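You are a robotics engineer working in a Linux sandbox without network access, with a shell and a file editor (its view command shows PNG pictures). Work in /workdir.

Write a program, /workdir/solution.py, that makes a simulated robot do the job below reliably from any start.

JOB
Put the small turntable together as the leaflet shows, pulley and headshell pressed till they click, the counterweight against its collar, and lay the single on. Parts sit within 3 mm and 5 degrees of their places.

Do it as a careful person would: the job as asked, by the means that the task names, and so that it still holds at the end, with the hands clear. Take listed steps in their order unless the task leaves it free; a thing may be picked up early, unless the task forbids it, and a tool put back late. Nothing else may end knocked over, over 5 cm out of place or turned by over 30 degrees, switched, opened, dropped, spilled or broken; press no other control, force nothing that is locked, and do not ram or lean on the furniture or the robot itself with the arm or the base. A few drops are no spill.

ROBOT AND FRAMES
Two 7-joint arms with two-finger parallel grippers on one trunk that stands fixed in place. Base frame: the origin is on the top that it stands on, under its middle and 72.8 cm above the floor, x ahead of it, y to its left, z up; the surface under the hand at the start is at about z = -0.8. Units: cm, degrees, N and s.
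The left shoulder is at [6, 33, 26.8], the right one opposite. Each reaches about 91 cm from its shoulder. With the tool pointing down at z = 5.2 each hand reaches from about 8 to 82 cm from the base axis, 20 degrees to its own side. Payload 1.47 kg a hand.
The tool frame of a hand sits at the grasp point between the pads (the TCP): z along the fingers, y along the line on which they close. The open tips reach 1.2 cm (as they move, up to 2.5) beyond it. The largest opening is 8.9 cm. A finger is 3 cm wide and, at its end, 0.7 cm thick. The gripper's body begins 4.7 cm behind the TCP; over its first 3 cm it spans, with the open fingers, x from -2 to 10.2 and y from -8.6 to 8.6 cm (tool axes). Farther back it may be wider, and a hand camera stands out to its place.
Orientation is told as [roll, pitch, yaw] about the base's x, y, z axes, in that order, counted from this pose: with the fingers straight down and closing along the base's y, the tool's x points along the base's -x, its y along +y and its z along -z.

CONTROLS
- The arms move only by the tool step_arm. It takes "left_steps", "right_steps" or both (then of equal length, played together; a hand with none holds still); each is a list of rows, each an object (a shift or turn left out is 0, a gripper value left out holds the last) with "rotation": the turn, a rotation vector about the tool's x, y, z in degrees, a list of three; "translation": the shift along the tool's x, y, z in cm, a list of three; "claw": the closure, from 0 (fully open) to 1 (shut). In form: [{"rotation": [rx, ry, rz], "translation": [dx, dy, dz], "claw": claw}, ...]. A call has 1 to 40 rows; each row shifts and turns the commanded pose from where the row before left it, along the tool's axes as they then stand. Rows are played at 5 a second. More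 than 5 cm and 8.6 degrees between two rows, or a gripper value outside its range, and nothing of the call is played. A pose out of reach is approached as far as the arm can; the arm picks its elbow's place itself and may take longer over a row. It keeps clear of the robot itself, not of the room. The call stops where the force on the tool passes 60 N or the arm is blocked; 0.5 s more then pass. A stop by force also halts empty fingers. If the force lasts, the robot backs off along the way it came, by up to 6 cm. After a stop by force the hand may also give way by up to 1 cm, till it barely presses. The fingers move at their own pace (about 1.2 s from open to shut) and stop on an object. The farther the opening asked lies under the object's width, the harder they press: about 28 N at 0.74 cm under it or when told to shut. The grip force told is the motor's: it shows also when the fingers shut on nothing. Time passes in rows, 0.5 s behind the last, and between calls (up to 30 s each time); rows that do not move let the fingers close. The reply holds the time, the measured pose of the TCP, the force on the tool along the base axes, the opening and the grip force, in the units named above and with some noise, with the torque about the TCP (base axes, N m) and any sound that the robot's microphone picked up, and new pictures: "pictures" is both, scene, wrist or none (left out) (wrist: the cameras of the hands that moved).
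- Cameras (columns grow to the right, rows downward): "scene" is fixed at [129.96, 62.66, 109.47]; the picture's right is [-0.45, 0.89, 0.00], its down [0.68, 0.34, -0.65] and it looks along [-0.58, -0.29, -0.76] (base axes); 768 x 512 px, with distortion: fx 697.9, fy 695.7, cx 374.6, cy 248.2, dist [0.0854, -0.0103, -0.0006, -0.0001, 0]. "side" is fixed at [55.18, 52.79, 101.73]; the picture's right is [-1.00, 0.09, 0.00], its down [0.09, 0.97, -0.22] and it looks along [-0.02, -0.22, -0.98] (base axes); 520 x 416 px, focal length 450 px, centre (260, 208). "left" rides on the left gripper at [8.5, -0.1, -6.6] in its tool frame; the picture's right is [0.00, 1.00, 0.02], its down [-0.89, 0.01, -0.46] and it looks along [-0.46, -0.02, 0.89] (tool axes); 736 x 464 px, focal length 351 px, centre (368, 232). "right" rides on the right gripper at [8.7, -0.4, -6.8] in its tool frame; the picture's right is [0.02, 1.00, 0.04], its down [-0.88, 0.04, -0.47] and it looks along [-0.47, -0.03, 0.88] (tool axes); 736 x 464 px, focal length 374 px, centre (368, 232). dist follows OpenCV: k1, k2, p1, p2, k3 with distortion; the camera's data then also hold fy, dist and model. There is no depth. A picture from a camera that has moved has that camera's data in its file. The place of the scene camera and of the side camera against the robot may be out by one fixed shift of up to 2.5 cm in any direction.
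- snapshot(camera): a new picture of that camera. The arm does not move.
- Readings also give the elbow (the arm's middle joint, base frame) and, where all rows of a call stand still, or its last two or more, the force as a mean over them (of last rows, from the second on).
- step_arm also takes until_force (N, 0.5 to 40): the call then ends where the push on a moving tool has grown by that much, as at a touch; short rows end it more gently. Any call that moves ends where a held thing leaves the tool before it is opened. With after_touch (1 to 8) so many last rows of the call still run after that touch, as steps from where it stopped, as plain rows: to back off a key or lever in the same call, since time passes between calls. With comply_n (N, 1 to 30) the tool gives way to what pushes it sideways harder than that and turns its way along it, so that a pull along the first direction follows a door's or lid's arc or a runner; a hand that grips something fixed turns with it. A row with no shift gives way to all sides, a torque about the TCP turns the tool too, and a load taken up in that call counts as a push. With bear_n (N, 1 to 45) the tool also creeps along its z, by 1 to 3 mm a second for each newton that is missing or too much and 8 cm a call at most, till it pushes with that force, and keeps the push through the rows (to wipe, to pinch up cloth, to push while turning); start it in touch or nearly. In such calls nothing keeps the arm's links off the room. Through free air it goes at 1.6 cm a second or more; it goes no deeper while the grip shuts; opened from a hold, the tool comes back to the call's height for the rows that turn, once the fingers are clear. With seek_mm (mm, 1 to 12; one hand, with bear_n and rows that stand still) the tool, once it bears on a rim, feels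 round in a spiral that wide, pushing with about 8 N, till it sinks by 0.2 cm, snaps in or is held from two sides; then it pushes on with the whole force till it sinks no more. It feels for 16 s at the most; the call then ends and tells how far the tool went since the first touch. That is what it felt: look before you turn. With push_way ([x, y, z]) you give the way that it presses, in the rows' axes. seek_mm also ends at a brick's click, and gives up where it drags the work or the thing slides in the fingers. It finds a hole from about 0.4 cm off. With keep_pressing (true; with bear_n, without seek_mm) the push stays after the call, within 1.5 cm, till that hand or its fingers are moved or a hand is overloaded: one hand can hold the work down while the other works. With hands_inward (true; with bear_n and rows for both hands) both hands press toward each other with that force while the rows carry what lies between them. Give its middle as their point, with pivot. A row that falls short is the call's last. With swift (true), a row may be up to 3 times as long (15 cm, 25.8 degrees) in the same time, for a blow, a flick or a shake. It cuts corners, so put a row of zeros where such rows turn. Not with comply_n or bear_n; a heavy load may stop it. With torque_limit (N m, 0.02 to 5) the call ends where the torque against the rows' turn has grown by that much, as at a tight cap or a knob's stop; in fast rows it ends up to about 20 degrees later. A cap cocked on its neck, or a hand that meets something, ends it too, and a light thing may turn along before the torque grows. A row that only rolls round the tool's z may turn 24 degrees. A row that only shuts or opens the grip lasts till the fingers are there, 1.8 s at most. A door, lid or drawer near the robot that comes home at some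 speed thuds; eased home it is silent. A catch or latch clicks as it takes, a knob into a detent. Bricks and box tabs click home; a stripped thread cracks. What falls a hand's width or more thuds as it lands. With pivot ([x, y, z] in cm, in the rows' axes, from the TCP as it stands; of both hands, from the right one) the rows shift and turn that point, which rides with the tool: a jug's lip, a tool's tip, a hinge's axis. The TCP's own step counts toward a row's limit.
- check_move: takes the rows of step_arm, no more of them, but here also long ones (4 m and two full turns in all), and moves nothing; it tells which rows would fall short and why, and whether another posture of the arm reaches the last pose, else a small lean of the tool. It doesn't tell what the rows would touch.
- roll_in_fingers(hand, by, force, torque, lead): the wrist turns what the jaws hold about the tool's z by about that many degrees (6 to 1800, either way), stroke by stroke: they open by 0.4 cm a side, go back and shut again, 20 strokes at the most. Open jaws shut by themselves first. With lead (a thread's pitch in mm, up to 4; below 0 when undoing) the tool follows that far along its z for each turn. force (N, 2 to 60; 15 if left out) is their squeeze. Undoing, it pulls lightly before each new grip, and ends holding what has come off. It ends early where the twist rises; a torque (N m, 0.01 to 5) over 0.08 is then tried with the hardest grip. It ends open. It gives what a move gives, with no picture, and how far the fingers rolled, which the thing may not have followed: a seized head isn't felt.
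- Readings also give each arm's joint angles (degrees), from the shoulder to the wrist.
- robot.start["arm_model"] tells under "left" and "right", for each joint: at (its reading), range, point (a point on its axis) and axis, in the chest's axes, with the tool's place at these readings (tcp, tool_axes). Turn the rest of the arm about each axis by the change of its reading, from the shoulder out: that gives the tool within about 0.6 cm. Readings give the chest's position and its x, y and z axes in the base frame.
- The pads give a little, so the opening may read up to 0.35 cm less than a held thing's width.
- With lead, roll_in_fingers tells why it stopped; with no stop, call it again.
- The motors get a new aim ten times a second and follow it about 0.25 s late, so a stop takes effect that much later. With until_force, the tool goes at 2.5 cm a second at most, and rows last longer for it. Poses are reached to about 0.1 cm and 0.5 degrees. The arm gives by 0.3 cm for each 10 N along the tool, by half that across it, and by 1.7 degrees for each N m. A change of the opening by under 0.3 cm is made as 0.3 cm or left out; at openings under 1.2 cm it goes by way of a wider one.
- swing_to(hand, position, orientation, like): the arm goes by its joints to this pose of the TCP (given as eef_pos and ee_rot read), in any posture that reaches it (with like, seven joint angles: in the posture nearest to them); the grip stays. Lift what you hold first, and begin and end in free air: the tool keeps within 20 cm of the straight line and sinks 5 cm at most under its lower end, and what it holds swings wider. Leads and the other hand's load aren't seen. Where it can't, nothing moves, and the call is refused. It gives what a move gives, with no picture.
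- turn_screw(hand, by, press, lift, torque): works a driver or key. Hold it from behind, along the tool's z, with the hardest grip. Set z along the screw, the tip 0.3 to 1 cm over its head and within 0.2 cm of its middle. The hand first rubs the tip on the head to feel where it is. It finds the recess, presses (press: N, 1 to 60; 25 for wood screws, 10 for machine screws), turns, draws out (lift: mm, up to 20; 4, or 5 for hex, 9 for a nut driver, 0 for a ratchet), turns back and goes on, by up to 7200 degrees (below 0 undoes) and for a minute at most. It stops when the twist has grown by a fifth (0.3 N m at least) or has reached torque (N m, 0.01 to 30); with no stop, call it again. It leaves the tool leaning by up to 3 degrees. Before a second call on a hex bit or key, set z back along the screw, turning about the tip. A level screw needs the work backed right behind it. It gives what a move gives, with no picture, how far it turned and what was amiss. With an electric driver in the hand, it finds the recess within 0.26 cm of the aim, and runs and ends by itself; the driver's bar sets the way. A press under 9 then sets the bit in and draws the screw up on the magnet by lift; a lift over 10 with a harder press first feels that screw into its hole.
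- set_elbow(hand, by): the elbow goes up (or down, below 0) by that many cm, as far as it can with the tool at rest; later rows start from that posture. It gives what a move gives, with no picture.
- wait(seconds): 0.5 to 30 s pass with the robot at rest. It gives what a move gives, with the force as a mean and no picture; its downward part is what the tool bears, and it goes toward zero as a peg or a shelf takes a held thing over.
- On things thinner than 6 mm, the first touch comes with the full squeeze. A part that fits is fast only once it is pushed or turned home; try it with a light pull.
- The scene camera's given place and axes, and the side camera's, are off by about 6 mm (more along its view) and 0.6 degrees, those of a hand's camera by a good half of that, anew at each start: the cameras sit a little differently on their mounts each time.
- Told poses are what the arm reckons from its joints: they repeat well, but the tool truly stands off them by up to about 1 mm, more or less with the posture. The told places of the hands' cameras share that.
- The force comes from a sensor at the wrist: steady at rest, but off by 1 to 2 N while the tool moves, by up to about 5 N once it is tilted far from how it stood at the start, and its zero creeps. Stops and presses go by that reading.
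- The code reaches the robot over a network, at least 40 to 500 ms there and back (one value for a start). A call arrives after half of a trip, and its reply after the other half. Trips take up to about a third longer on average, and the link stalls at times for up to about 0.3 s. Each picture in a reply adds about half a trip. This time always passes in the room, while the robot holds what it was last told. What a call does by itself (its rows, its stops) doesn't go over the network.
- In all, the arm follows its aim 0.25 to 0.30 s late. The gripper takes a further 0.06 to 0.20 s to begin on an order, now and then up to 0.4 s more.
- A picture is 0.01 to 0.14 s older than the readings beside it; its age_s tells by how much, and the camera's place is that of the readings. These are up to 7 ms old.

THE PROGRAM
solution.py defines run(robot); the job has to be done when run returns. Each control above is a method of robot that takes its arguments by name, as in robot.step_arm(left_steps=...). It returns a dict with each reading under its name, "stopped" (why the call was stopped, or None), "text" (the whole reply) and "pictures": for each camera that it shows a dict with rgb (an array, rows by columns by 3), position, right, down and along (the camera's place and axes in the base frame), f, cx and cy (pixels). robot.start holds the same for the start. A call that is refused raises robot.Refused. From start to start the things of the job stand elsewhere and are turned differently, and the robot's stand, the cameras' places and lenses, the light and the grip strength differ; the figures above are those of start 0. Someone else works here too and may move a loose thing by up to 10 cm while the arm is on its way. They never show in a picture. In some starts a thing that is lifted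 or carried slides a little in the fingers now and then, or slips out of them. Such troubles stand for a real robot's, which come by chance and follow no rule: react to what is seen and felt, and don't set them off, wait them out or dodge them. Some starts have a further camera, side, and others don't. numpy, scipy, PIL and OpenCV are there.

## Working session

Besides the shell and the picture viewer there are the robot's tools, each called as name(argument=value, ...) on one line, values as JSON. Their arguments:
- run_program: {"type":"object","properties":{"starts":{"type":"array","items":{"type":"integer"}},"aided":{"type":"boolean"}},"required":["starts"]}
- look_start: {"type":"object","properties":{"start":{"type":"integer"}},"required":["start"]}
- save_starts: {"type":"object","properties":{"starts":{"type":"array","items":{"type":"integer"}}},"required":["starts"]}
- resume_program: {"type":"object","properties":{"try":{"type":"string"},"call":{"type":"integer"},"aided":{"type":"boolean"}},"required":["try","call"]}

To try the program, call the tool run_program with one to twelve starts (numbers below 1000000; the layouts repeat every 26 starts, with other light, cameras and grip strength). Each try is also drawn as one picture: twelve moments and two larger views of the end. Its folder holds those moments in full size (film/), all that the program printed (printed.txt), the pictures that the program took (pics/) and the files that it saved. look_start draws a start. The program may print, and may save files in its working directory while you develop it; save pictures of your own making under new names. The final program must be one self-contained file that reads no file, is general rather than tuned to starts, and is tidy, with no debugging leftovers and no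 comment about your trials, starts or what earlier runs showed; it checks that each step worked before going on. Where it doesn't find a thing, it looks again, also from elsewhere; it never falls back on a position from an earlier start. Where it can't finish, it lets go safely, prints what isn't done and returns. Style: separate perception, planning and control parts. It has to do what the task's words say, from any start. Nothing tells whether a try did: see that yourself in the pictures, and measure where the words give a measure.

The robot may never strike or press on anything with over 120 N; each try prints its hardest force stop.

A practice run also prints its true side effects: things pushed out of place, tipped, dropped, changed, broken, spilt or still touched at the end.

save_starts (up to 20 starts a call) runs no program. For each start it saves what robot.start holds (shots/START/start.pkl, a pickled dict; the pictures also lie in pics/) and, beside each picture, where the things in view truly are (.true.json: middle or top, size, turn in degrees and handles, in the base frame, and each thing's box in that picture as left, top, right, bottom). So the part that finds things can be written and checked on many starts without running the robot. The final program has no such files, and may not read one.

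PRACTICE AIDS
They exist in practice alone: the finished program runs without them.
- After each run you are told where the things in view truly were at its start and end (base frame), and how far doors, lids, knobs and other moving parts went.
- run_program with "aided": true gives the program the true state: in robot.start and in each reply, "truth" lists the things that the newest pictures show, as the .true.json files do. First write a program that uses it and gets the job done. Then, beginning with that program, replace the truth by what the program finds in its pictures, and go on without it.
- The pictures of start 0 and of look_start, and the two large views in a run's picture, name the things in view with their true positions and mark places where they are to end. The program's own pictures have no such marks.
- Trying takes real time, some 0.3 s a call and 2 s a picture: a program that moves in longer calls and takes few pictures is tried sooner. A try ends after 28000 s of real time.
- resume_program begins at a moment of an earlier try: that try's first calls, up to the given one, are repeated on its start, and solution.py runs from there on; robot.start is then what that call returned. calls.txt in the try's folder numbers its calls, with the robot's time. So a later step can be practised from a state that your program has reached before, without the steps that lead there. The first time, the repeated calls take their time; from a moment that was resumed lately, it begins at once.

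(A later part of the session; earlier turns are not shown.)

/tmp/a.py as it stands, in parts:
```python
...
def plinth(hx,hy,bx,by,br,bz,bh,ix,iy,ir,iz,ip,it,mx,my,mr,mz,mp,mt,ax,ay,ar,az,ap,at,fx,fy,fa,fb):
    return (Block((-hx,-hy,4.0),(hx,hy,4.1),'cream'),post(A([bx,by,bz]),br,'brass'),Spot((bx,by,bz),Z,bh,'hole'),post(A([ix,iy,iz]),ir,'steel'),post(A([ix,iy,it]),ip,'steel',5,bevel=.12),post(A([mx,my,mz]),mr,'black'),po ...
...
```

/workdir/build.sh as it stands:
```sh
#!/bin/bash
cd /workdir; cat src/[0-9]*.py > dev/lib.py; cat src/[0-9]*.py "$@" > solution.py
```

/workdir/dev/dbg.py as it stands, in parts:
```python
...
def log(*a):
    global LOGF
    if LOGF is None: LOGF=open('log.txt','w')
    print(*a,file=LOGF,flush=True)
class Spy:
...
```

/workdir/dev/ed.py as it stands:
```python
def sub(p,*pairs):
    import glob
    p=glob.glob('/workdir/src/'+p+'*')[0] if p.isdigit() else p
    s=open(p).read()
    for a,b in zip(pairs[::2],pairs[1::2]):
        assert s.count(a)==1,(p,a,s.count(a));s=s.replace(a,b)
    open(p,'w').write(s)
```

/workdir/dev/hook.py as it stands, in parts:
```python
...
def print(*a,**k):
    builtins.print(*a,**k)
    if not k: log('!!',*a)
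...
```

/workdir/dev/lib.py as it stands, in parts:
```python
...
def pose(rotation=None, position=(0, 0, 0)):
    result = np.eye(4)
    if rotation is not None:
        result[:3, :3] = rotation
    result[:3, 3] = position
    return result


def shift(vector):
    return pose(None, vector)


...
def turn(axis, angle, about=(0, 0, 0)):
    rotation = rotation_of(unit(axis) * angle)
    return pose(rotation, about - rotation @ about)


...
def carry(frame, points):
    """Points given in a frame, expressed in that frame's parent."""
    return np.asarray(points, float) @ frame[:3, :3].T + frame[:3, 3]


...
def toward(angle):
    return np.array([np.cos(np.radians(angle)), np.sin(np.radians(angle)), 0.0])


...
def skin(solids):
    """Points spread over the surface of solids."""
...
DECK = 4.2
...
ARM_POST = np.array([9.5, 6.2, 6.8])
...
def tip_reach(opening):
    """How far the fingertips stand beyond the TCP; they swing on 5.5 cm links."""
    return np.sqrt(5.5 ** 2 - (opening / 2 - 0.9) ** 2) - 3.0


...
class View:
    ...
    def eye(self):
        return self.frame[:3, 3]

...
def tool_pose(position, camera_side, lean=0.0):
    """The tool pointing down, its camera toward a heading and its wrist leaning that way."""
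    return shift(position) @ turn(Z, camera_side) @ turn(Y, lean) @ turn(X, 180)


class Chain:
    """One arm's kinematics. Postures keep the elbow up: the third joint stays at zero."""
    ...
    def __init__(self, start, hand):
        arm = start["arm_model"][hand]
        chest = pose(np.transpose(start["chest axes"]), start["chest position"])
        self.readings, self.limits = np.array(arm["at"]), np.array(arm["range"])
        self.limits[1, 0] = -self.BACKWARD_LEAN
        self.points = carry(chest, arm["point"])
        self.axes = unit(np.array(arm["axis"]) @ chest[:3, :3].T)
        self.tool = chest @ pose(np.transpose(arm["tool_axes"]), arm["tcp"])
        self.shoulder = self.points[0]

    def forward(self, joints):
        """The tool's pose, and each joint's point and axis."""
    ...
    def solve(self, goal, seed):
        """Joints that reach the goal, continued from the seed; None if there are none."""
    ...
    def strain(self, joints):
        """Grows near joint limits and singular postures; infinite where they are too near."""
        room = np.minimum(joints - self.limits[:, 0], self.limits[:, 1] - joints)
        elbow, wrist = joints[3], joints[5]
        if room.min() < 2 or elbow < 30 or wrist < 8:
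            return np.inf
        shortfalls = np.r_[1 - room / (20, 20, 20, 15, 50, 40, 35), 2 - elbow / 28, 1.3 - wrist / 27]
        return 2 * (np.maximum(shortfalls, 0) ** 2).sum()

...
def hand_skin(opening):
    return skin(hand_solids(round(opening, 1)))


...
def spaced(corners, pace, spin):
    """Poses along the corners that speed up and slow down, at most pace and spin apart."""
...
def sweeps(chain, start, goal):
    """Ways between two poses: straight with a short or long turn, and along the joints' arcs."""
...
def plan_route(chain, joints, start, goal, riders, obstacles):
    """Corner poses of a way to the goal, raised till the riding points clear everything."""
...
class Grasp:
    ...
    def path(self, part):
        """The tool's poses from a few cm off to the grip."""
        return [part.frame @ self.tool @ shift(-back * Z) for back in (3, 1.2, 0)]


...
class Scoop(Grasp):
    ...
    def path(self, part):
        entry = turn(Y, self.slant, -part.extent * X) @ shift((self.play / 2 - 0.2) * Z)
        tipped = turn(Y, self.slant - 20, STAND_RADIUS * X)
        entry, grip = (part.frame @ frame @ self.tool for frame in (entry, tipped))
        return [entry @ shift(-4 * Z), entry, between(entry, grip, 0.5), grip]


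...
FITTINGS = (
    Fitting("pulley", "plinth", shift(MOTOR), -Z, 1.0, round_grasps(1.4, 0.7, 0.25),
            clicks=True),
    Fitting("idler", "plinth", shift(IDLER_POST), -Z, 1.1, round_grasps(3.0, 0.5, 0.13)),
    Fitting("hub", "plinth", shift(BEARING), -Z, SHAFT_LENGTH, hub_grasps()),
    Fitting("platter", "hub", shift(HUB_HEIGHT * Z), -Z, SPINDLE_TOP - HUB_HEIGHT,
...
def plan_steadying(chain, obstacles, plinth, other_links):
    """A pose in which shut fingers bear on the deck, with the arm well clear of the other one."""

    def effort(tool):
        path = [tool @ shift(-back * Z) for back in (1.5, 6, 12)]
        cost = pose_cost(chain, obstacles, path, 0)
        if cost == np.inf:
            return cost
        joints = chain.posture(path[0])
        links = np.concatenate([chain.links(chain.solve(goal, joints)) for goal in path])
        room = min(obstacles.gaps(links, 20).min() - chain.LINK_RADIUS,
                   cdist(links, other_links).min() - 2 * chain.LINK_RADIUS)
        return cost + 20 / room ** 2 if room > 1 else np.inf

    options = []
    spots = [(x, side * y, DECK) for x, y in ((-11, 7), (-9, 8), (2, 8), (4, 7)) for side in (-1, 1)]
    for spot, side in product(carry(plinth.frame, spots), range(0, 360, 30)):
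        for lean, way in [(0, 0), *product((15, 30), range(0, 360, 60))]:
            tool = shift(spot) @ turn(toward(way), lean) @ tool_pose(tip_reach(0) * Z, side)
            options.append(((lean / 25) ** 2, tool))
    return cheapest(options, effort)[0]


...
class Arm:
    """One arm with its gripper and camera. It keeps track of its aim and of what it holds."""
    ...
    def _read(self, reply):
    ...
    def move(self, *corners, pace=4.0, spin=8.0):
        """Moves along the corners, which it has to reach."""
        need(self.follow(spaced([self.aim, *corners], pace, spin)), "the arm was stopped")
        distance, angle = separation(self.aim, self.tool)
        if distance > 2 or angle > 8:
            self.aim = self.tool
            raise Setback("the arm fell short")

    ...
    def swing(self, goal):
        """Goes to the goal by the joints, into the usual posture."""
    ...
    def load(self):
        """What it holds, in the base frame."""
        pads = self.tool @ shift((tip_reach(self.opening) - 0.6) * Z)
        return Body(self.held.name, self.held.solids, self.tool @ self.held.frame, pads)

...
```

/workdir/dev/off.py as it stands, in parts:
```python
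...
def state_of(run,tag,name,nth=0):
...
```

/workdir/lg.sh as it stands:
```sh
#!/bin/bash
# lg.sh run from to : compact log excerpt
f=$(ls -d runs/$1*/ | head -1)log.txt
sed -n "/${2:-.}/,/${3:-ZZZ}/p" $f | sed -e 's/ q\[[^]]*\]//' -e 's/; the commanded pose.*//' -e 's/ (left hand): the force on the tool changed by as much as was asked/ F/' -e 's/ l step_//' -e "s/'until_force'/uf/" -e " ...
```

```bash
cd /workdir && sed -n 305,335p runs/016_start0/log.txt | cut -c1-220; sed -n 312,330p runs/016_start3/log.txt | cut -c1-200
```

```text
  ~ tone arm [22.1, 22.6, 4.2] -> [22.0, 22.6, 8.2] -179.0 90
  #155 284.6 l step_ 7  p[22.08,18.83,9.92] r[0.0,20.2,-90.1] F[0.1,-0.3,-0.4] w2.2 q[54,-26,-2,164,-15,60,152] 
-- offer tone arm @155
  ~ tone arm [22.0, 22.6, 8.2] -> [68.6, 33.3, 17.7] 4.0 90
  #156 290.4 l step_ 25  p[68.32,37.12,19.49] r[0.1,19.9,93.4] F[-0.3,-0.2,-0.5] w2.2 q[127,-58,-107,75,-36,78,-74] 
!! tone arm: it found no way there; nothing moved
==== -- attempt 1 tone arm @157
  #158 293.3 l wait 0 {'seconds': 2} p[68.32,37.09,19.54] r[0.1,19.9,93.5] F[-0.4,-0.3,-0.6] w2.2 q[127,-58,-107,75,-36,78,-74] 
  #159 snap right v38
sits: False  
-- offer tone arm @159
  ~ tone arm [68.6, 33.3, 17.8] -> [68.6, 33.3, 22.2] 4.0 90
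  #160 295.2 l step_ 3  p[68.37,37.03,23.98] r[0.1,19.9,93.4] F[-0.1,-0.3,-0.8] w2.2 q[129,-56,-105,70,-34,84,-74] 
!! tone arm: it found no way there; nothing moved
==== -- attempt 2 tone arm @161
  #162 298.1 l wait 0 {'seconds': 2} p[68.37,37.05,23.96] r[0.1,19.9,93.5] F[-0.2,-0.2,-0.8] w2.2 q[129,-56,-105,70,-34,84,-74] 
  #163 snap right v39
-- put_back tone arm @163
  #164 300.2 l step_ 1  p[68.37,37.05,23.96] r[0.1,19.9,93.5] F[-0.3,-0.2,-0.8] w2.2 q[129,-56,-105,70,-34,84,-74] 
!! tone arm: a pose is out of reach
==== -- attempt 3 tone arm @164
  #165 302.9 l wait 0 {'seconds': 2} p[68.37,37.05,23.96] r[0.1,19.9,93.5] F[-0.3,-0.4,-0.8] w2.2 q[129,-56,-105,70,-34,84,-74] 
  #166 snap right v40
-- put_back tone arm @166
  #167 304.9 l step_ 1  p[68.37,37.05,23.96] r[0.1,19.9,93.5] F[-0.3,-0.3,-0.8] w2.2 q[129,-56,-105,70,-34,84,-74] 
!! tone arm: a pose is out of reach
-- put_back tone arm @167
  #168 306.5 l step_ 1  p[68.37,37.05,23.96] r[0.1,19.9,93.5] F[-0.3,-0.4,-1.0] w2.2 q[129,-56,-105,70,-34,84,-74] 
!! letting go: a pose is out of reach
-- put_back tone arm @168
  #169 308.3 l step_ 1  p[68.37,37.05,23.96] r[0.1,19.9,93.5] F[-0.2,-0.3,-0.8] w2.2 q[129,-56,-105,70,-34,84,-74] 
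  #165 snap left v40
wide_fit: 0.77 hub [60.74  9.35  6.91] tilt 0.8 yaw 169.8 ERR [ 0.04 -0.05 -0.19] (tilt 0 yaw -153.0) 
sits: True [0.07 0.04] 
==== -- attempt 0 platter @165
sits: False [-4.99 26.47] 
-- take platter @165
plan_picking: grasp 0 side 9 cost 1.1 
  #166 269.9 l step_ 1  p[60.15,9.25,11.49] r[-0.3,12.4,-175.3] F[-0.4,0.5,0.4] w3.96 q[24,24,2,108,-12,38,38] 
  #167 272.6 l step_ 6  p[60.12,9.23,24.01] r[0.1,12.3,-175.3] F[-0.5,0.5,0.6] w3.96 q[23,15,3,99,-8,55,35] 
!! platter: a pose is out of reach
==== -- attempt 1 platter @167
  #168 275.2 l wait 0 {'seconds': 2} p[60.13,9.24,23.97] r[0.1,12.3,-175.3] F[-0.5,0.6,0.5] w3.96 q[23,15,3,99,-8,55,35] 
  #169 snap right v41
  #170 277.8 l step_ 9  p[37.59,9.84,22.62] r[-0.3,-10.0,139.9] F[0.2,0.1,0.3] w3.96 q[25,-7,11,123,0,74,-4] 
  #171 279.4 l step_ 1  p[37.55,9.88,22.68] r[-0.3,-10.0,139.9] F[-0.4,0.6,0.6] w8.88 q[25,-7,11,123,0,74,-4] 
  #172 snap left v42
  #173 282.0 l step_ 9  p[30.12,8.06,22.16] r[-11.5,14.6,-173.6] F[-0.1,0.7,0.5] w8.88 q[22,-25,32,140,-6,64,62] 
  #174 283.4 l swing 0  p[30.17,8.17,22.26] r[-11.0,14.3,-173.7] F[-0.5,0.3,0.4] w8.88 q[54,-21,2,140,-18,66,72] 
  #175 snap left v43
```

```bash
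cd /workdir && cat > /tmp/j.py <<'E'
import re,glob,numpy as np
R=[]
for f in glob.glob('/workdir/runs/01[36]_*/log.txt'):
    prev=None
    for l in open(f):
        m=re.match(r'\s+#(\d+) \S+ l (\w+) (\d+).* q\[([^]]*)\]',l)
        if m:
            q=np.array(eval(m[4]))
            if prev is not None and m[2]=='step_' and abs(q[2]-prev[2])>17: R.append((abs(q[2]-prev[2]),f.split('/')[-2],m[1],m[3],prev,q))
            prev=q
R.sort(key=lambda r:-r[0])
print(len(R))
for r in R[:28]: print(*r)
E
python3 /tmp/j.py; grep -l set_elbow dev/*.py; python3 -c "
import pickle;s=pickle.load(open('shots/0/start.pkl','rb'));print(s['arm_model']['left']['range'])"
```

```text
69
110 013_start0 183 25 [ 52 -35  -5 170 -12  54 147] [ 135  -50 -115   75  -34   78  -71]
105 016_start0 156 25 [ 54 -26  -2 164 -15  60 152] [ 127  -58 -107   75  -36   78  -74]
76 016_start0 116 16 [ 31  14 -10 122 -29  40  92] [ 35 -57 -86 176  -8  33  -8]
74 013_start0 130 12 [ 14 -26   0 141  11  68  70] [ 37 -35 -74 162  16  59 -38]
72 016_start0 145 29 [-29  55   2  94  68 102 -61] [-24 -63  74 139  40  87 110]
68 016_start10 166 27 [-25  46  -1 110  80  94 -67] [-11 -52  67 140  40  79 125]
64 016_start7 156 31 [-28  61   7  82  65 101 -54] [-20 -70  71 143  44  90 106]
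63 016_start9 141 29 [-22  56   7  92  68  97 -58] [-14 -66  70 142  40  89 108]
62 016_start5 114 15 [ 34  24  -8 108 -26  40  82] [ 43 -41 -70 170  24  41 -31]
61 013_start4 136 26 [-28  50   3 102  75  95 -63] [-26 -74  64 142  50  94 103]
59 016_start3 180 11 [ 27 -16  -1 133   9  69  53] [ 33 -43 -60 179  34  36 -34]
59 016_start3 209 30 [-17  67   4  70  69 104 -49] [  0 -40  63 143  27  67 131]
59 013_start3 139 24 [-13  66  -1  71  73 106 -50] [ -8 -56  58 148  45  76 109]
51 013_start5 107 14 [ 40  25 -15 108 -21  40  79] [ 44 -31 -66 166  36  48 -41]
48 016_start5 140 30 [-21  70   8  66  67 104 -47] [ -2 -37  56 144  24  69 127]
44 013_start3 190 19 [ 45  10  -9 117   3  52 114] [ 33 -41 -53 170 -32  35 -40]
44 016_start9 111 19 [ 34  16  -6 120 -30  34  78] [ 15 -36 -50 173  28  58 -40]
43 013_start0 116 14 [ 27  14  -6 123 -32  39  94] [ 16 -75 -49 181 -14  44  25]
42 016_start10 215 30 [ 28  21  -1 102  11  68 126] [ 19 -31 -43 166 -10  36 -76]
42 013_start0 168 7 [ 18 -54   1 154  11  82  77] [ 11 -37  43 151  19  67 129]
41 016_start7 130 14 [ 16  24   0 105   1  50  43] [  4 -21 -41 169  40  62 -55]
38 016_start2 176 23 [-26  43  -3 116  80  96 109] [ 30 -21  35 145   3  71 153]
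37 013_start6 104 17 [ 41  21  -8 114 -42  42 104] [ 30 -78 -45 179 -27  41  44]
37 013_start0 154 26 [-33  55   6  95  65 100 -60] [-19 -80  43 160  51  66  55]
35 013_start4 112 11 [ 28  18 -10 116  -9  37  51] [ 12 -30 -45 171  38  57 -46]
34 013_start4 230 31 [ 13 -15 -14 162  -7  33 149] [ 57 -20 -48 135 -16  59 -61]
34 016_start7 214 35 [ 43   5 -13 124   3  50 116] [  47   -8  -47  145   -9   41 -148]
33 013_start3 212 17 [ -3 -16   4 138  11  63  56] [ 16 -32 -29 172  -3  30 -59]
[[-175.0, 175.0], [-116.0, 118.0], [-175.0, 175.0], [-3.0, 181.0], [-175.0, 175.0], [-95.0, 178.0], [-175.0, 175.0]]
```

```bash
cd /workdir && cat > /tmp/j.py <<'E'
import re,glob,numpy as np
R=[]
for f in glob.glob('/workdir/runs/01[36]_*/log.txt'):
    prev={};t=0
    for l in open(f):
        m=re.match(r'\s+#(\d+) (\S+) ([lr]) (\w+) (\d+).* q\[([^]]*)\]',l)
        if m:
            q=np.array(eval(m[6]))
            if m[3] in prev and m[4]=='swing' and last==int(m[1])-1: R.append((abs(q-prev[m[3]]).max(),round(float(m[2])-t,1),f.split('/')[-2],m[1],q-prev[m[3]]))
            prev[m[3]]=q;t=float(m[2]);last=int(m[1])
R.sort(key=lambda r:-r[0])
print(len(R))
for r in R[::8]: print(*r)
E
python3 /tmp/j.py
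```

```text
110
178 4.3 016_start3 7 [-27  29  32   9  20 -27 178]
74 2.4 016_start10 167 [ 74  34 -64   4 -42 -15  38]
66 2.2 013_start5 2 [ -7 -32 -23  62  66 -39   6]
59 2.0 016_start3 181 [-48  19  59  -4  34  25 -22]
48 1.9 016_start2 5 [-13 -15  -8  38  48 -27  -7]
42 1.7 013_start0 158 [ 42   8 -33   1 -19  -5  22]
30 1.6 016_start10 7 [ 30   1 -29   0  -3   0   2]
27 1.6 013_start6 115 [-27   3  23   0  14   1 -12]
25 1.4 016_start9 315 [-16  -3  25   2 -18  -2  10]
22 1.4 013_start0 213 [ 16  -2 -22   0  13   1  -7]
18 1.2 016_start3 177 [-18   1  17   0   5   1  -4]
17 1.2 013_start3 9 [-17   0  17   0  -4   0   3]
17 1.3 013_start0 204 [-13  -1  17   0  -7  -1   4]
15 1.4 016_start10 60 [-14  -1  15   0  -5  -1   4]
```

```bash
cd /workdir && cat > /tmp/r2.py <<'E'
import sys;sys.path.insert(0,'/workdir/dev')
from off import *
import re
np.set_printoptions(precision=0,suppress=True,linewidth=150)
ch=Chain(load(0)[0],'left')
def minnorm(poses,q,W=np.ones(7)):
    q=np.array(q,float)
    for goal in poses:
        for _ in range(6):
            tool,points,axes=ch.forward(q)
            tw=cv2.Rodrigues(goal[:3,:3]@tool[:3,:3].T)[0].ravel()
            e=np.r_[goal[:3,3]-tool[:3,3],20*tw]
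            J=np.hstack([np.cross(axes,tool[:3,3]-points),20*axes])*W[:,None]
            q+=W*np.degrees(J@np.linalg.solve(J.T@J+.1*np.eye(6),e))
    return q
a=state_of('016_start0','offer','tone arm');f=[f for f in FITTINGS if f.name=='tone arm'][0]
riders=np.concatenate([hand_skin(2.2),carry(a.held.frame,skin(a.held.solids))])
goal=pose(Rotation.from_euler('xyz',[0.1,19.9,93.4],degrees=True).as_matrix()@Arm.POINTING_DOWN,[68.32,37.12,19.49])
q=np.array([54,-26,-2,164,-15,60,152.])
r=plan_route(ch,q,a.aim,goal,riders,a.obst())
P=spaced(r,1,2)
for k in range(10,len(P)+10,10): print(minnorm(P[:k],q))
E
python3 /tmp/r2.py
```

```text
[ 51. -29.  -7. 164. -25.  57. 134.]
[ 48. -30. -15. 164. -37.  51. 112.]
[ 46. -30. -25. 163. -45.  42.  89.]
[ 48. -27. -39. 158. -48.  33.  61.]
[ 59. -24. -57. 151. -41.  28.  27.]
[ 80. -27. -80. 139. -33.  31.  -4.]
[ 97. -38. -95. 123. -33.  43. -28.]
[ 111.  -49. -101.  103.  -35.   60.  -50.]
[ 126.  -58. -106.   76.  -36.   78.  -73.]
[ 127.  -58. -106.   75.  -36.   78.  -73.]
```

```bash
cd /workdir && cat dev/dbg.py | sed -n 1,200p | cut -c1-220 | tail -60; cat > dev/e9.py <<'E'
def run(robot):
    r=Spy(robot);arm=Arm(r,'left')
    def P(p,rot): return pose(Rotation.from_euler('xyz',rot,degrees=True).as_matrix()@Arm.POINTING_DOWN,p)
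    arm.swing(P([26,22,20],[0,20,-90]))
    sw=next(sweeps(arm.chain,arm.aim,P([68,37,22],[0,20,89])))
    for k in (7,12,17,len(sw)):
        arm.move(sw[k-1])
        for by in (20,):
            try:
                rep=r.set_elbow(hand='left',by=by);arm._read(rep);log(rep['text'][:200].replace('\n',' | '))
            except robot.Refused as e: log('refused',e)
    arm.move(arm.aim)
    for k in (17,12,7,1):
        arm.move(sw[k-1])
        try:
                rep=r.set_elbow(hand='left',by=20);arm._read(rep)
        except robot.Refused as e: log('refused',e)
E
./build.sh dev/dbg.py dev/e9.py
```

```text
# ---- dev helpers
import pickle, time
np.set_printoptions(precision=2,suppress=True,linewidth=200)
NAMES={'turntable plinth':'plinth','idler wheel':'idler','platter hub':'hub','teal platter':'platter','tone arm':'tone arm','counterweight':'counterweight','centre adaptor':'adaptor','vinyl single':'single','motor pulley
def from_truth(things):
    B={}
    for t in things:
        n=NAMES.get(t['name'])
        if not n: continue
        c=np.array(t['centre']);y=t['yaw']
        B[n]=model(n,shift(c)@{'plinth':turn(Z,y)@shift(-4.9*Z),'idler':shift(-.5*Z),'hub':shift(-1.1*Z),'platter':shift(-.5*Z),'tone arm':turn(Z,y-90)@shift((-4,0,-1.5)),'counterweight':turn(Z,y)@turn(X,90),
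          'adaptor':shift(-.7*Z),'single':shift(-.09*Z),'pulley':shift(-.7*Z),'headshell':turn(Z,y-90)@shift((-2.1,-.7,.17)),'board':turn(Z,y+180)@shift(-2.37*Z)}[n])
    return B
LOGF=None
def log(*a):
    global LOGF
    if LOGF is None: LOGF=open('log.txt','w')
    print(*a,file=LOGF,flush=True)
class Spy:
    def __init__(s,r): s._r=r;s.start=r.start;s.Refused=r.Refused;s.n=0;s.truth={t['name']:t for t in r.start.get('truth') or []};s.last=None
    def __getattr__(s,k):
        f=getattr(s._r,k)
        def g(**kw):
            s.n+=1;o=f(**kw);s.last=o
            for t in o.get('truth') or []:
                p=s.truth.get(t['name']);s.truth[t['name']]=t
                if p and 'centre' in t and (np.linalg.norm(np.subtract(p['centre'],t['centre']))>.25): log('  ~',NAMES.get(t['name'],t['name']),p['centre'],'->',t['centre'],t.get('yaw'),t.get('tilt'))
            if 'left_eef_pos' in o:
                h='right' if 'right_steps' in kw or kw.get('hand')=='right' else 'left'
                ex=[l for l in o['text'].split('\n') if not l.startswith(('left_','right_','chest','clock','right joints allow','left joints allow','truth'))]
                opts={a:b for a,b in kw.items() if a not in('left_steps','right_steps','hand','position','orientation','like','push_way')}
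                log(f"  #{s.n} {o['clock']} {h[0]} {k[:5]} {len(kw.get(h+'_steps',[]))} {opts or ''} p{o[h+'_eef_pos']} r{o[h+'_ee_rot']} F{o[h+'_contact_force']} w{o[h+'_width']} q{[round(x) for x in o[h+'_joint angles'
            else: log(f"  #{s.n} snap {kw.get('camera')} v{len(VIEWLOG)}")
            return o
        return g
VIEWLOG=[]
_vi=View.__init__
def _vinit(s,picture,mount,fingers=()):
    _vi(s,picture,mount,fingers);s.index=len(VIEWLOG);VIEWLOG.append((picture,s))
View.__init__=_vinit
def dump_views(extra=None):
    pickle.dump(([({**p,'rgb':cv2.imencode('.png',np.ascontiguousarray(p['rgb']))[1]},v.mount.correction,[(f.name,f.frame,round(2*abs(f.solids[0].frame[1,3])-.65,1),len(f.solids)) for f in v.fingers]) for p,v in VIEWLOG]
```

run_program(starts=[0], aided=true)

```text
start 0: the program crashed; ended at 0 s after 0 calls; force stops 0; side effects: none; picture: runs/017_start0/film.png
truly, at the start (base frame, cm): turntable plinth middle [60.4, 20.5, 5.0], turned 3.0 degrees; idler wheel middle [59.6, 36.1, 0.6], turned -173.0 degrees; platter hub middle [82.8, 33.8, 2.7], turned -99.0 degrees; teal platter middle [34.2, 18.0, 2.8], turned 49.0 degrees; tone arm middle [22.1, 22.6, 4.2], turned -179.0 degrees; counterweight middle [47.2, 33.3, 1.3], turned 180.0 degrees; centre adaptor middle [68.8, 38.0, 0.5], turned 60.0 degrees; vinyl single middle [84.2, 18.9, 2.7], turned 180.0 degrees; motor pulley middle [62.5, 34.9, 0.8], turned 59.0 degrees; headshell middle [37.0, 32.6, 1.2], turned 72.0 degrees; leaflet middle [60.3, -10.4, 12.5], turned 178.0 degrees; red work board middle [58.3, 22.3, 2.5], turned -179.0 degrees
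truly, at the end (base frame, cm): turntable plinth middle [60.4, 20.5, 5.0], turned 3.0 degrees; idler wheel middle [59.6, 36.1, 0.6], turned -173.0 degrees; platter hub middle [82.8, 33.8, 2.7], turned -99.0 degrees; teal platter middle [34.2, 18.0, 2.8], turned 49.0 degrees; tone arm middle [22.1, 22.6, 4.2], turned -179.0 degrees; counterweight middle [47.2, 33.3, 1.3], turned 180.0 degrees; centre adaptor middle [68.8, 38.0, 0.5], turned 60.0 degrees; vinyl single middle [84.2, 18.9, 2.7], turned 180.0 degrees; motor pulley middle [62.5, 34.9, 0.8], turned 59.0 degrees; headshell middle [37.0, 32.6, 1.2], turned 72.0 degrees; leaflet middle [60.3, -10.4, 12.5], turned 178.0 degrees; red work board middle [58.3, 22.3, 2.5], turned -179.0 degrees
Traceback (most recent call last):
  File "solution.py", line 2244, in run
    arm.swing(P([26,22,20],[0,20,-90]))
    ~~~~~~~~~^^^^^^^^^^^^^^^^^^^^^^^^^^
  File "solution.py", line 1655, in swing
    joints = need(self.chain.posture(goal), "a pose is out of reach")
  File "solution.py", line 1548, in need
    raise Setback(complaint)
<run_path>.Setback: a pose is out of reach
```

```bash
cd /workdir && python3 - <<'E'
exec(open('dev/ed.py').read())
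sub('40','''        self.limits[1, 0] = -self.BACKWARD_LEAN
''','','''        elbow, wrist = joints[3], joints[5]
''','''        room[1] = self.BACKWARD_LEAN + joints[1] * max(toward(joints[0])[0], 0.6)
        elbow, wrist = joints[3], joints[5]
''')
E
./build.sh dev/dbg.py dev/e9.py
```

```text
(no output)
```

run_program(starts=[0], aided=true)

```text
start 0: the program crashed; ended at 14 s after 6 calls; force stops 0; side effects: none; picture: runs/018_start0/film.png
truly, at the start (base frame, cm): turntable plinth middle [60.4, 20.5, 5.0], turned 3.0 degrees; idler wheel middle [59.6, 36.1, 0.6], turned -173.0 degrees; platter hub middle [82.8, 33.8, 2.7], turned -99.0 degrees; teal platter middle [34.2, 18.0, 2.8], turned 49.0 degrees; tone arm middle [22.1, 22.6, 4.2], turned -179.0 degrees; counterweight middle [47.2, 33.3, 1.3], turned 180.0 degrees; centre adaptor middle [68.8, 38.0, 0.5], turned 60.0 degrees; vinyl single middle [84.2, 18.9, 2.7], turned 180.0 degrees; motor pulley middle [62.5, 34.9, 0.8], turned 59.0 degrees; headshell middle [37.0, 32.6, 1.2], turned 72.0 degrees; leaflet middle [60.3, -10.4, 12.5], turned 178.0 degrees; red work board middle [58.3, 22.3, 2.5], turned -179.0 degrees
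truly, at the end (base frame, cm): turntable plinth middle [60.4, 20.5, 5.0], turned 3.0 degrees; idler wheel middle [59.6, 36.1, 0.6], turned -173.0 degrees; platter hub middle [82.8, 33.8, 2.7], turned -99.0 degrees; teal platter middle [34.2, 18.0, 2.8], turned 49.0 degrees; tone arm middle [22.1, 22.6, 4.2], turned -179.0 degrees; counterweight middle [47.2, 33.3, 1.3], turned 180.0 degrees; centre adaptor middle [68.8, 38.0, 0.5], turned 60.0 degrees; vinyl single middle [84.2, 18.9, 2.7], turned 180.0 degrees; motor pulley middle [62.5, 34.9, 0.8], turned 59.0 degrees; headshell middle [37.0, 32.6, 1.2], turned 72.0 degrees; red work board middle [58.3, 22.3, 2.5], turned -179.0 degrees; leaflet middle [60.3, -10.4, 12.5], turned 178.0 degrees
Traceback (most recent call last):
  File "solution.py", line 2247, in run
    arm.move(sw[k-1])
    ~~~~~~~~^^^^^^^^^
  File "solution.py", line 1604, in move
    raise Setback("the arm fell short")
<run_path>.Setback: the arm fell short
```

```bash
cd /workdir && cut -c1-260 runs/018_start0/log.txt
```

```text
  #1 2.9 l swing 0  p[25.97,21.97,20.0] r[-0.1,20.0,-90.2] F[0.3,-0.2,-0.1] w8.89 q[45,-37,-1,154,-15,78,139] 
  #2 5.6 l step_ 10  p[40.0,27.02,20.62] r[0.1,20.1,-30.0] F[0.1,-0.1,-0.1] w8.89 q[25,-7,-11,126,-7,80,167] 
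  #3 6.6 l set_e 0 {'by': 20} p[39.99,27.0,20.64] r[0.1,20.1,-30.1] F[0.1,-0.2,0.0] w8.89 q[26,-7,-11,126,-7,80,167] left hand out of reach, approached as far as the arm can: row 1
clock: 6.6 | left_eef_pos: [39.99, 27.0, 20.64] | left_ee_rot: [0.1, 20.1, -30.1] | left_contact_force: [0.1, -0.2, 0.0] | left_moment: [0.02, 0.01, 0.0] | left_width: 8.89 | left_grip_force: 0.1 | left_joint angle
  #4 11.1 l step_ 9  p[51.65,31.22,21.2] r[-0.1,20.2,19.3] F[0.0,-0.5,0.1] w8.89 q[-119,-51,91,97,46,104,165] 
  #5 12.3 l set_e 0 {'by': 20} p[51.68,31.19,21.22] r[0.0,20.1,19.3] F[0.1,0.1,-0.1] w8.89 q[-121,-37,103,98,35,96,174] left hand out of reach, approached as far as the arm can: row 1
clock: 12.3 | left_eef_pos: [51.68, 31.19, 21.22] | left_ee_rot: [0.0, 20.1, 19.3] | left_contact_force: [0.1, 0.1, -0.1] | left_moment: [0.0, 0.02, 0.01] | left_width: 8.89 | left_grip_force: 0.1 | left_joint angl
  #6 14.1 l step_ 9  p[56.37,32.84,21.49] r[0.1,20.0,39.2] F[-0.1,0.0,0.0] w8.89 q[-134,-75,75,85,74,126,175] left hand out of reach, approached as far as the arm can: row 4 (row 4: the arm would meet the other arm; short by 0.3 cm and 1.0 degrees)
```

```bash
cd /workdir && W=150 ./lg.sh 016_start9 "offer headshell" "attempt 1 headshell" | grep -v "^-- measure" | sed -e 's/ r\[[^]]*\]//' | head -130
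```

```text
-- offer headshell @212
  ~ headshell [37.3, 29.8, 5.6] -> [43.4, 22.6, 18.3] 175.0 90
  #213 357.6 17  p[44.0,21.27,20.21] F[0.0,-0.3,-0.4] w1.6 
best_fit: 0.74 headshell [43.36 22.47 18.31] tilt 0.1 yaw 86.1 ERR [-0.04 -0.13  0.11] (tilt 90 yaw 175.0) 
wide_fit: 0.78 headshell [43.41 22.7  18.21] tilt 1.3 yaw 85.0 ERR [0.01 0.1  0.01] (tilt 90 yaw 175.0) 
measure_load: headshell [43.36 22.47 18.31] tilt 0.1 yaw 86.1 ERR [-0.04 -0.13  0.11] (tilt 90 yaw 175.0) | held [-1.18  0.01  1.9 ] [-0.26  0.   -0.9
best_fit: 0.73 plinth [53.89 11.42  5.27] tilt 0.5 yaw 176.7 ERR [ 0.09  0.02 -0.03] (tilt 0 yaw 176.0) 
  ~ headshell [43.4, 22.6, 18.2] -> [44.2, 21.0, 9.1] 176.0 90
  #215 360.0 5  p[44.78,19.68,11.1] F[0.0,-0.2,-0.4] w1.6 
best_fit: 0.73 headshell [44.13 20.88  9.21] tilt 0.3 yaw 86.9 ERR [-0.07 -0.12  0.01] (tilt 90 yaw 176.0) 
wide_fit: 0.78 headshell [44.16 21.09  9.11] tilt 1.0 yaw 85.7 ERR [-0.04  0.09 -0.09] (tilt 90 yaw 176.0) 
measure_load: headshell [44.13 20.88  9.21] tilt 0.3 yaw 86.9 ERR [-0.07 -0.12  0.01] (tilt 90 yaw 176.0) | held [-1.2   0.02  1.89] [-0.26  0.   -0.9
best_fit: 0.71 plinth [53.82 11.39  5.31] tilt 0.2 yaw 176.3 ERR [ 0.02 -0.01  0.01] (tilt 0 yaw 176.0) 
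best_fit: 0.68 tone arm [44.17  9.85  8.69] tilt 0.3 yaw 86.2 ERR [-0.03  0.05 -0.01] (tilt 90 yaw 176.0) 
  ~ headshell [44.2, 21.0, 9.2] -> [44.1, 20.3, 9.4] 176.0 90
  #217 362.1 2  p[44.75,19.02,11.37] F[0.4,-0.1,-0.2] w1.6 
  #218 363.0 1  p[44.76,19.04,11.37] F[0.3,-0.3,-0.1] w1.6 
  #219 363.8 1  p[44.85,19.05,11.26] F[0.3,-0.2,-0.3] w1.6 
  #220 364.7 1  p[44.81,19.05,11.4] F[0.4,0.0,-0.1] w1.6 
  #221 365.5 1  p[44.77,19.04,11.32] F[-0.2,0.0,-0.1] w1.6 
-- push_home headshell @221
  #222 366.8 3  p[44.8,19.05,11.29] F[0.5,0.1,-0.2] w1.6 
  #223 367.6 1  p[44.8,19.05,11.29] F[0.4,0.1,-0.1] w1.6 
  #224 368.5 1  p[44.8,19.05,11.29] F[0.4,0.1,-0.1] w1.6 
  #225 369.4 1  p[44.79,19.05,11.39] F[0.3,0.1,-0.3] w1.6 
  #226 370.2 1  p[44.8,19.04,11.38] F[0.4,-0.2,-0.2] w1.6 
  #227 371.1 1  p[44.79,19.05,11.38] F[0.3,-0.1,-0.2] w1.6 
to_go: 1.10 
  ~ headshell [44.2, 20.4, 9.4] -> [44.1, 19.9, 9.3] 176.0 90
  #228 373.7 15 {uf: 4} p[44.7,18.59,11.28] F[0.5,0.7,0.1] w1.6 stopped in row 10 F
  ~ headshell [44.1, 19.9, 9.3] -> [44.2, 20.3, 9.3] 176.0 90
  #229 374.6 1  p[44.79,19.02,11.29] F[0.2,-0.1,-0.3] w1.6 
  #230 375.4 1  p[44.79,19.02,11.27] F[0.2,-0.4,-0.3] w1.6 
  #231 376.3 1  p[44.79,19.03,11.17] F[0.4,-0.2,0.0] w1.6 
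  #232 377.2 1  p[44.77,19.11,11.26] F[0.2,-0.5,0.0] w1.6 
to_go: 1.16 
  ~ headshell [44.2, 20.4, 9.3] -> [44.2, 19.9, 9.2] 176.0 90
  #233 379.8 16 {uf: 4} p[44.8,18.58,11.17] F[0.3,0.6,0.1] w1.6 stopped in row 10 F
  ~ headshell [44.2, 19.9, 9.2] -> [44.1, 20.4, 9.5] 176.0 90
  #234 380.9 2  p[44.7,19.08,11.43] F[0.2,-0.3,-0.2] w1.6 
  #235 381.7 1  p[44.65,19.05,11.4] F[0.4,0.0,0.0] w1.6 
to_go: 1.09 
  ~ headshell [44.1, 20.4, 9.4] -> [44.0, 19.8, 9.4] 176.0 90
  #236 384.4 15 {uf: 4} p[44.64,18.52,11.4] F[0.9,0.6,0.0] w1.6 stopped in row 10 F
  ~ headshell [44.0, 19.8, 9.4] -> [44.3, 20.4, 9.4] 176.0 90
  #237 385.4 2  p[44.89,19.04,11.37] F[0.2,0.0,-0.3] w1.6 
to_go: 1.10 
  ~ headshell [44.3, 20.4, 9.4] -> [44.2, 19.9, 9.4] 176.0 90
  #238 388.1 15 {uf: 4} p[44.84,18.57,11.33] F[0.6,0.7,0.1] w1.6 stopped in row 10 F
  ~ headshell [44.2, 19.9, 9.4] -> [44.1, 20.3, 9.6] 176.0 90
  #239 389.2 2  p[44.74,19.02,11.56] F[0.3,0.1,-0.2] w1.6 
  #240 390.1 1  p[44.83,19.02,11.56] F[0.1,-0.3,-0.3] w1.6 
  #241 390.9 1  p[44.84,19.12,11.44] F[0.2,0.1,-0.2] w1.6 
  #242 391.8 1  p[44.75,19.02,11.54] F[0.4,-0.3,-0.1] w1.6 
  #243 392.6 1  p[44.75,19.02,11.53] F[0.3,-0.1,-0.1] w1.6 
to_go: 1.07 
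  ~ headshell [44.2, 20.3, 9.6] -> [44.1, 19.2, 9.5] 176.0 90
  #244 396.3 15 {uf: 4} p[44.73,17.9,11.47] F[0.3,1.9,0.2] w1.6 
to_go: -0.05 
  #245 397.2 1  p[44.65,17.9,11.44] F[0.7,3.3,0.3] w1.6 
  #246 398.0 1  p[44.7,17.89,11.43] F[0.5,4.3,0.7] w1.6 
  #247 408.0 r step_ 1  p[45.57,-6.73,34.24] F[-1.4,0.4,0.9] w0.0 
  #248 412.2 r step_ 17  p[62.28,2.72,19.01] F[-0.1,0.4,0.2] w0.0 
  #249 413.4 r swing 0  p[62.3,2.86,19.08] F[-0.3,0.4,0.0] w0.0 
  #250 414.7 r step_ 3  p[62.27,2.85,19.01] F[-0.2,0.2,0.1] w0.0 
  #251 422.2 r step_ 34 {uf: 4} p[62.38,2.89,7.03] F[-0.4,-0.1,0.7] w0.0 stopped in row 34 (right hand): the force on the tool chan
  #252 423.1 r step_ 1  p[62.35,2.88,7.02] F[-0.5,-0.4,4.1] w0.0 
  #253 423.9 r step_ 1  p[62.35,2.88,7.02] F[-0.7,0.4,6.2] w0.0 
  #254 424.8 r step_ 1  p[62.35,2.88,7.02] F[-3.7,-1.7,10.8] w0.0 
  #255 425.6 r step_ 1  p[62.35,2.88,7.02] F[-3.4,-1.9,14.3] w0.0 
  #256 426.5 r step_ 1  p[62.35,2.87,7.02] F[-2.9,-1.1,17.7] w0.0 
  #257 427.3 r step_ 1  p[62.34,2.87,7.03] F[-2.9,-1.6,21.2] w0.0 
  #258 428.3 r step_ 1  p[62.34,2.86,7.03] F[-3.9,-2.6,25.2] w0.0 
  #259 429.2 r step_ 1  p[62.33,2.86,7.04] F[-2.6,-1.0,26.6] w0.0 
  #260 430.0 r step_ 1  p[62.34,2.86,7.03] F[-4.8,-2.6,30.7] w0.0 
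to_go: -0.06 
  #261 430.9 1  p[44.72,17.86,11.48] F[0.4,2.4,0.0] w1.6 
  #262 431.7 1  p[44.67,17.86,11.49] F[0.7,2.9,0.0] w1.6 
  #263 432.6 1  p[44.71,17.85,11.49] F[0.5,4.2,0.1] w1.6 
  #264 433.4 1  p[44.69,17.84,11.48] F[0.6,6.2,0.5] w1.6 
  #265 434.3 1  p[44.69,17.83,11.48] F[0.7,7.8,0.8] w1.6 
  #266 435.1 1  p[44.7,17.83,11.48] F[0.7,7.7,0.8] w1.6 
  #267 436.0 1  p[44.62,17.81,11.5] F[1.0,9.7,1.2] w1.6 
  #268 436.9 1  p[44.63,17.79,11.54] F[0.9,10.3,0.7] w1.6 
  #269 437.7 1  p[44.63,17.78,11.54] F[1.0,10.3,0.7] w1.6 
  #270 438.6 1  p[44.6,17.75,11.59] F[1.1,12.1,0.8] w1.6 
  #271 439.4 1  p[44.63,17.72,11.6] F[1.1,12.9,1.0] w1.6 
  #272 440.3 1  p[44.58,17.69,11.61] F[1.4,13.0,0.8] w1.6 
  #273 441.1 1  p[44.53,17.52,11.61] F[1.5,12.5,0.6] w1.6 
  #274 442.0 1  p[44.58,17.51,11.62] F[1.3,13.4,0.7] w1.6 
  #275 442.8 1  p[44.58,17.5,11.62] F[1.2,12.9,0.7] w1.6 
  #276 443.7 1  p[44.55,17.37,11.64] F[1.1,12.9,0.8] w1.6 
  #277 444.5 1  p[44.57,17.29,11.68] F[0.6,13.5,0.4] w1.6 
  #278 446.2 5  p[44.56,17.43,11.64] F[-0.4,-0.5,-0.2] w1.6 
  #279 449.3 r step_ 12  p[62.18,2.76,19.04] F[-0.2,0.4,0.0] w0.0 
  #280 453.4 r step_ 17  p[45.42,-6.84,34.23] F[-1.2,0.5,1.0] w0.0 
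  #281 454.6 r swing 0  p[45.54,-6.72,34.27] F[-1.4,0.3,0.9] w0.0 
  #282 456.6 r step_ 1  p[45.55,-6.73,34.25] F[-1.3,0.1,0.8] w8.88 
  #283 457.5 1  p[44.58,17.61,11.56] F[-0.5,-0.6,0.4] w1.6 
-- let_go headshell @283
  ~ headshell [43.9, 19.0, 9.6] -> [39.9, 24.3, 1.2] -46.0 90
  #284 458.8 1  p[44.57,17.63,11.54] F[0.3,-0.4,0.1] w2.6 
  #285 460.8 7  p[44.48,16.49,15.41] F[0.1,-0.2,-0.2] w2.6 
best_fit: 0.78 plinth [53.67 11.14  5.33] tilt 0.2 yaw 177.6 ERR [-0.03  0.04  0.03] (tilt 0 yaw 178.0) 
best_fit: 0.50 tone arm [44.05  9.36  8.65] tilt 0.2 yaw 87.9 ERR [-0.05  0.06 -0.05] (tilt 90 yaw 178.0) 
wide_fit: 0.33 headshell [43.89 18.55  9.19] tilt 0.4 yaw 91.3 ERR [ 3.99 -5.75  7.99] (tilt 90 yaw -46.0) 
!! headshell: it is not to be seen in its seat
==== -- attempt 1 headshell @286
```

```bash
cd /workdir && sed -n '/^FREE\|^LEVEL\|^SLIDING\|^FAR\|^NEAR\|^LIKELY\|^SURE/p' src/20_vision.py; sed -n '/^def edge_support/,/^def calibrate_by/p' src/20_vision.py
```

```text
FREE = (1, 1, 1, 15, 15, 15)
LEVEL = (1, 1, 1, 0, 0, 15)
SLIDING = (1.5, 1.5, 0, 0, 0, 7)
SURE, LIKELY = 0.6, 0.42
NEAR, FAR = (5, 3, 2, 1.5), (20, 14, 9, 5, 3, 2, 1.5)
def edge_support(body, views, others=(), tolerance=1.0):
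    """The share of the body's visible edges that the pictures confirm."""
    found = total = 0.0
    for view in views:
        match = match_edges(view, visible_edges(body, view.eye, [*others, *view.fingers]), 2)
        if match:
            close = np.exp(-0.5 * (match.offsets / tolerance) ** 2)
            found += match.weights @ (np.minimum(match.clarity / 0.4, 1) * close)
            total += match.weights.sum()
    return found / (total + 3)


def best_fit(body, views, freedom, others):
    """The better of a fit that looks near and one that looks far, and its support."""
    near, far = (fit(body, views, freedom, others, reaches) for reaches in (NEAR, FAR))
    near_support, far_support = (edge_support(b, views, others) for b in (near, far))
    return (far, far_support) if far_support > near_support + 0.03 else (near, near_support)


def wide_fit(body, views, freedom, others):
    """Like best_fit; where that finds little, it also sets out from poses round about."""
    best = best_fit(body, views, freedom, others)
    for amount, twist in product((-1.5, 1.5, -3, 3), np.diag(freedom)):
        if best[1] < SURE and (twist > (0.2, 0.2, 0.2, 1.5, 1.5, 1.5)).any():
            trial = best_fit(nudged(body, amount * twist), views, freedom, others)
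            best = trial if trial[1] > best[1] + 0.05 else best
    return best


def calibrate_by_texture(views):
```

```bash
cd /workdir && for r in 013_start3 013_start5 013_start6 013_start7 012_start1 016_start5 016_start7 016_start10; do echo == $r; W=140 ./lg.sh $r "take headshell" "let_go headshell" | awk '/^track_part/{t=$0} /^best_fit.*headshell/{a=$0} /^wide_fit.*headshell/{b=$0} /^best_fit.*tone arm/{c=$0} /uf: 4/&&!/ r step/{n=n " " $6} END{print t; print a; print b; print c; print n}' | sed 's/\[[^]]*\] tilt/tilt/'; done; sed -n '/^def nudged/,/^def edge_support/p' src/20_vision.py
```

```text
== 013_start3
track_part: headshell tilt 0.0 yaw 128.3 ERR [ 0.05  0.01 -0.06] (tilt 90 yaw -142.0) 
best_fit: 0.81 headshell tilt 0.8 yaw 79.9 ERR [-0.03  0.02 -0.17] (tilt 91 yaw 170.0) 

best_fit: 0.80 tone arm tilt 0.4 yaw 79.5 ERR [ 0.    0.03 -0.14] (tilt 90 yaw 169.0) 
 p[49.07,18.3,11.17] p[48.55,17.93,11.93]
== 013_start5





== 013_start6
track_part: headshell tilt 0.0 yaw -109.7 ERR [-0.05 -0.04  0.11] (tilt 90 yaw -19.0) 
best_fit: 0.73 headshell tilt 0.2 yaw 83.6 ERR [0.04 0.08 0.02] (tilt 91 yaw 173.0) 

best_fit: 0.72 tone arm tilt 0.9 yaw 83.6 ERR [ 0.04  0.02 -0.08] (tilt 90 yaw 174.0) 
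 p[46.22,17.61,11.58]
== 013_start7





== 012_start1
track_part: headshell tilt 0.0 yaw -66.2 ERR [-0.09 -0.03  0.11] (tilt 90 yaw 24.0) 
best_fit: 0.77 headshell tilt 0.2 yaw 100.6 ERR [-0.01  0.03  0.05] (tilt 90 yaw -170.0) 

best_fit: 0.74 tone arm tilt 0.7 yaw 100.5 ERR [-0.01 -0.02  0.08] (tilt 90 yaw -170.0) 
 p[43.86,17.73,11.15]
== 016_start5
track_part: headshell tilt 0.0 yaw -6.9 ERR [-0.03 -0.04 -0.09] (tilt 90 yaw 84.0) 
best_fit: 0.55 headshell tilt 0.5 yaw 81.1 ERR [ 0.05 -0.03  0.04] (tilt 95 yaw 171.0) 
wide_fit: 0.64 headshell tilt 1.5 yaw 81.1 ERR [0.06 0.09 0.04] (tilt 95 yaw 171.0) 
best_fit: 0.74 tone arm tilt 0.3 yaw 81.0 ERR [ 0.05 -0.03 -0.02] (tilt 90 yaw 171.0) 
 p[50.22,20.5,11.47]
== 016_start7
track_part: headshell tilt 0.0 yaw 25.2 ERR [-0.01 -0.    0.02] (tilt 90 yaw 115.0) 
best_fit: 0.81 headshell tilt 0.6 yaw 87.6 ERR [-0.03 -0.08  0.11] (tilt 91 yaw 178.0) 
wide_fit: 0.84 headshell tilt 0.1 yaw 87.1 ERR [-0.02 -0.03  0.07] (tilt 91 yaw 178.0) 
best_fit: 0.73 tone arm tilt 0.4 yaw 87.8 ERR [ 0.05 -0.06  0.06] (tilt 90 yaw 178.0) 
 p[47.22,24.32,10.75]
== 016_start10
track_part: headshell tilt 0.0 yaw 116.3 ERR [-0.01 -0.   -0.03] (tilt 90 yaw -154.0) 
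best_fit: 0.76 headshell tilt 0.3 yaw 104.4 ERR [-0.01  0.06 -0.15] (tilt 92 yaw -165.0) 
wide_fit: 0.78 headshell tilt 0.4 yaw 105.2 ERR [-0.04  0.07 -0.19] (tilt 92 yaw -165.0) 
best_fit: 0.78 tone arm tilt 0.5 yaw 104.0 ERR [ 0.01  0.01 -0.01] (tilt 90 yaw -166.0) 
 p[44.92,20.83,10.98]
def nudged(body, twist):
    return body.at(body.pivot @ twisted(twist) @ inverse(body.pivot) @ body.frame)


def fit(body, views, freedom, others=(), reaches=NEAR):
    """Moves the body till its edges lie on the pictures'.

    Freedom tells how far it may shift along and turn about the axes of its pivot.
    """
    first, twist = body, np.zeros(6)
    for reach in reaches:
        matches = [match_edges(view, visible_edges(body, view.eye, [*others, *view.fingers]), reach)
                   for view in views]
        matches = [match for match in matches if match]
        if not matches:
            break
        moved = first.pivot @ shift(twist[:3])
        twist += robust_step(np.concatenate([twist_rows(m, moved) for m in matches]),
                             np.concatenate([m.offsets for m in matches]),
                             np.concatenate([m.weights * m.clarity for m in matches]),
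                             np.array(freedom, float), twist, reach / 3)
        body = nudged(first, twist)
    if body.is_round:
        return body.at(pose((aligning(first.up, body.up) @ first.frame)[:3, :3], body.position))
    return body


def edge_support(body, views, others=(), tolerance=1.0):
```

```bash
cd /workdir && cat dev/p1.py; python3 - <<'E'
exec(open('dev/ed.py').read())
sub('47','''    spots = [(x, side * y, DECK) for x, y in ((-11, 7), (-9, 8), (2, 8), (4, 7)) for side in (-1, 1)]
    for spot, side in product(carry(plinth.frame, spots), range(0, 360, 30)):
        for lean, way in [(0, 0), *product((15, 30), range(0, 360, 60))]:
            tool = shift(spot) @ turn(toward(way), lean) @ tool_pose(tip_reach(0) * Z, side)
            options.append(((lean / 25) ** 2, tool))
''','''    spots = [(x, side * y, DECK) for x, y in ((-9, 8), (0, 8.6), (2.5, 8), (5, 7.5)) for side in (-1, 1)]
    for spot, side in product(spots, range(0, 360, 30)):
        for lean, way in [(0, 0), *product((15, 28), range(0, 360, 45))]:
            tool = turn(toward(way), lean) @ tool_pose(tip_reach(0) * Z, side)
            options.append(((lean / 25) ** 2 + ((ARM_POST[0] - spot[0]) / 10) ** 4,
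                            shift(carry(plinth.frame, spot)) @ tool))
''','''    """A pose in which shut fingers bear on the deck, with the arm well clear of the other one."""
''','''    """A pose in which shut fingers bear on the deck, with the arm well clear of the other one.

    Near the tone arm is best, as a push along it then has little leverage to turn the plinth.
    """
''')
E
./build.sh
```

```text
exec(open('/workdir/dev/off.py').read())
for s in list(range(13))[int(sys.argv[1])::2]:
    d,B=load(s);S=Scene();S.put(*B.values());L=Chain(d,'left');R=Chain(d,'right');o=[];t=time.time()
    for f in FITTINGS:
        obs=Obstacles([*S.others(f.name),model('leaflet',S['board'].frame)])
        p=plan_picking(L,obs,S,f)
        if p is None: o.append(f.name[:3]+' NONE');g=f.grasps[0]
        else: g=p[1];o.append('%s g%d %.1f'%(f.name[:3],f.grasps.index(g),grasp_cost(L,obs,*p)))
        sp,c=plan_placing(L,obs,S,f,inverse(g.tool),g.width);o[-1]+='/%.1f'%c
        if not f.goes_down:
            T=f.tool_at(S,sp,inverse(g.tool),0);t1=time.time();LL=L.links(L.posture(T))
            ob=Obstacles([*S.others(f.name),model('leaflet',S['board'].frame),Body('h',hand_solids(2.),T)])
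            G=plan_steadying(R,ob,S['plinth'],LL)
            if G is None: o[-1]+=' [no hold]'
            else: q=R.posture(G);o[-1]+=' [%s l%.0f %.0f %.0f %.0fs]'%(carry(inverse(S['plinth'].frame)@G,2.4*Z)[:2].round(),angle_between(G[:3,2],-Z),ob.gaps(R.links(q),20).min(),cdist(R.links(q),LL).min(),time.time()-t1)
        S.put(f.seated(S));S.assembled.append(f.name)
    print(s,'%.0fs'%(time.time()-t),' | '.join(o),flush=True)
```

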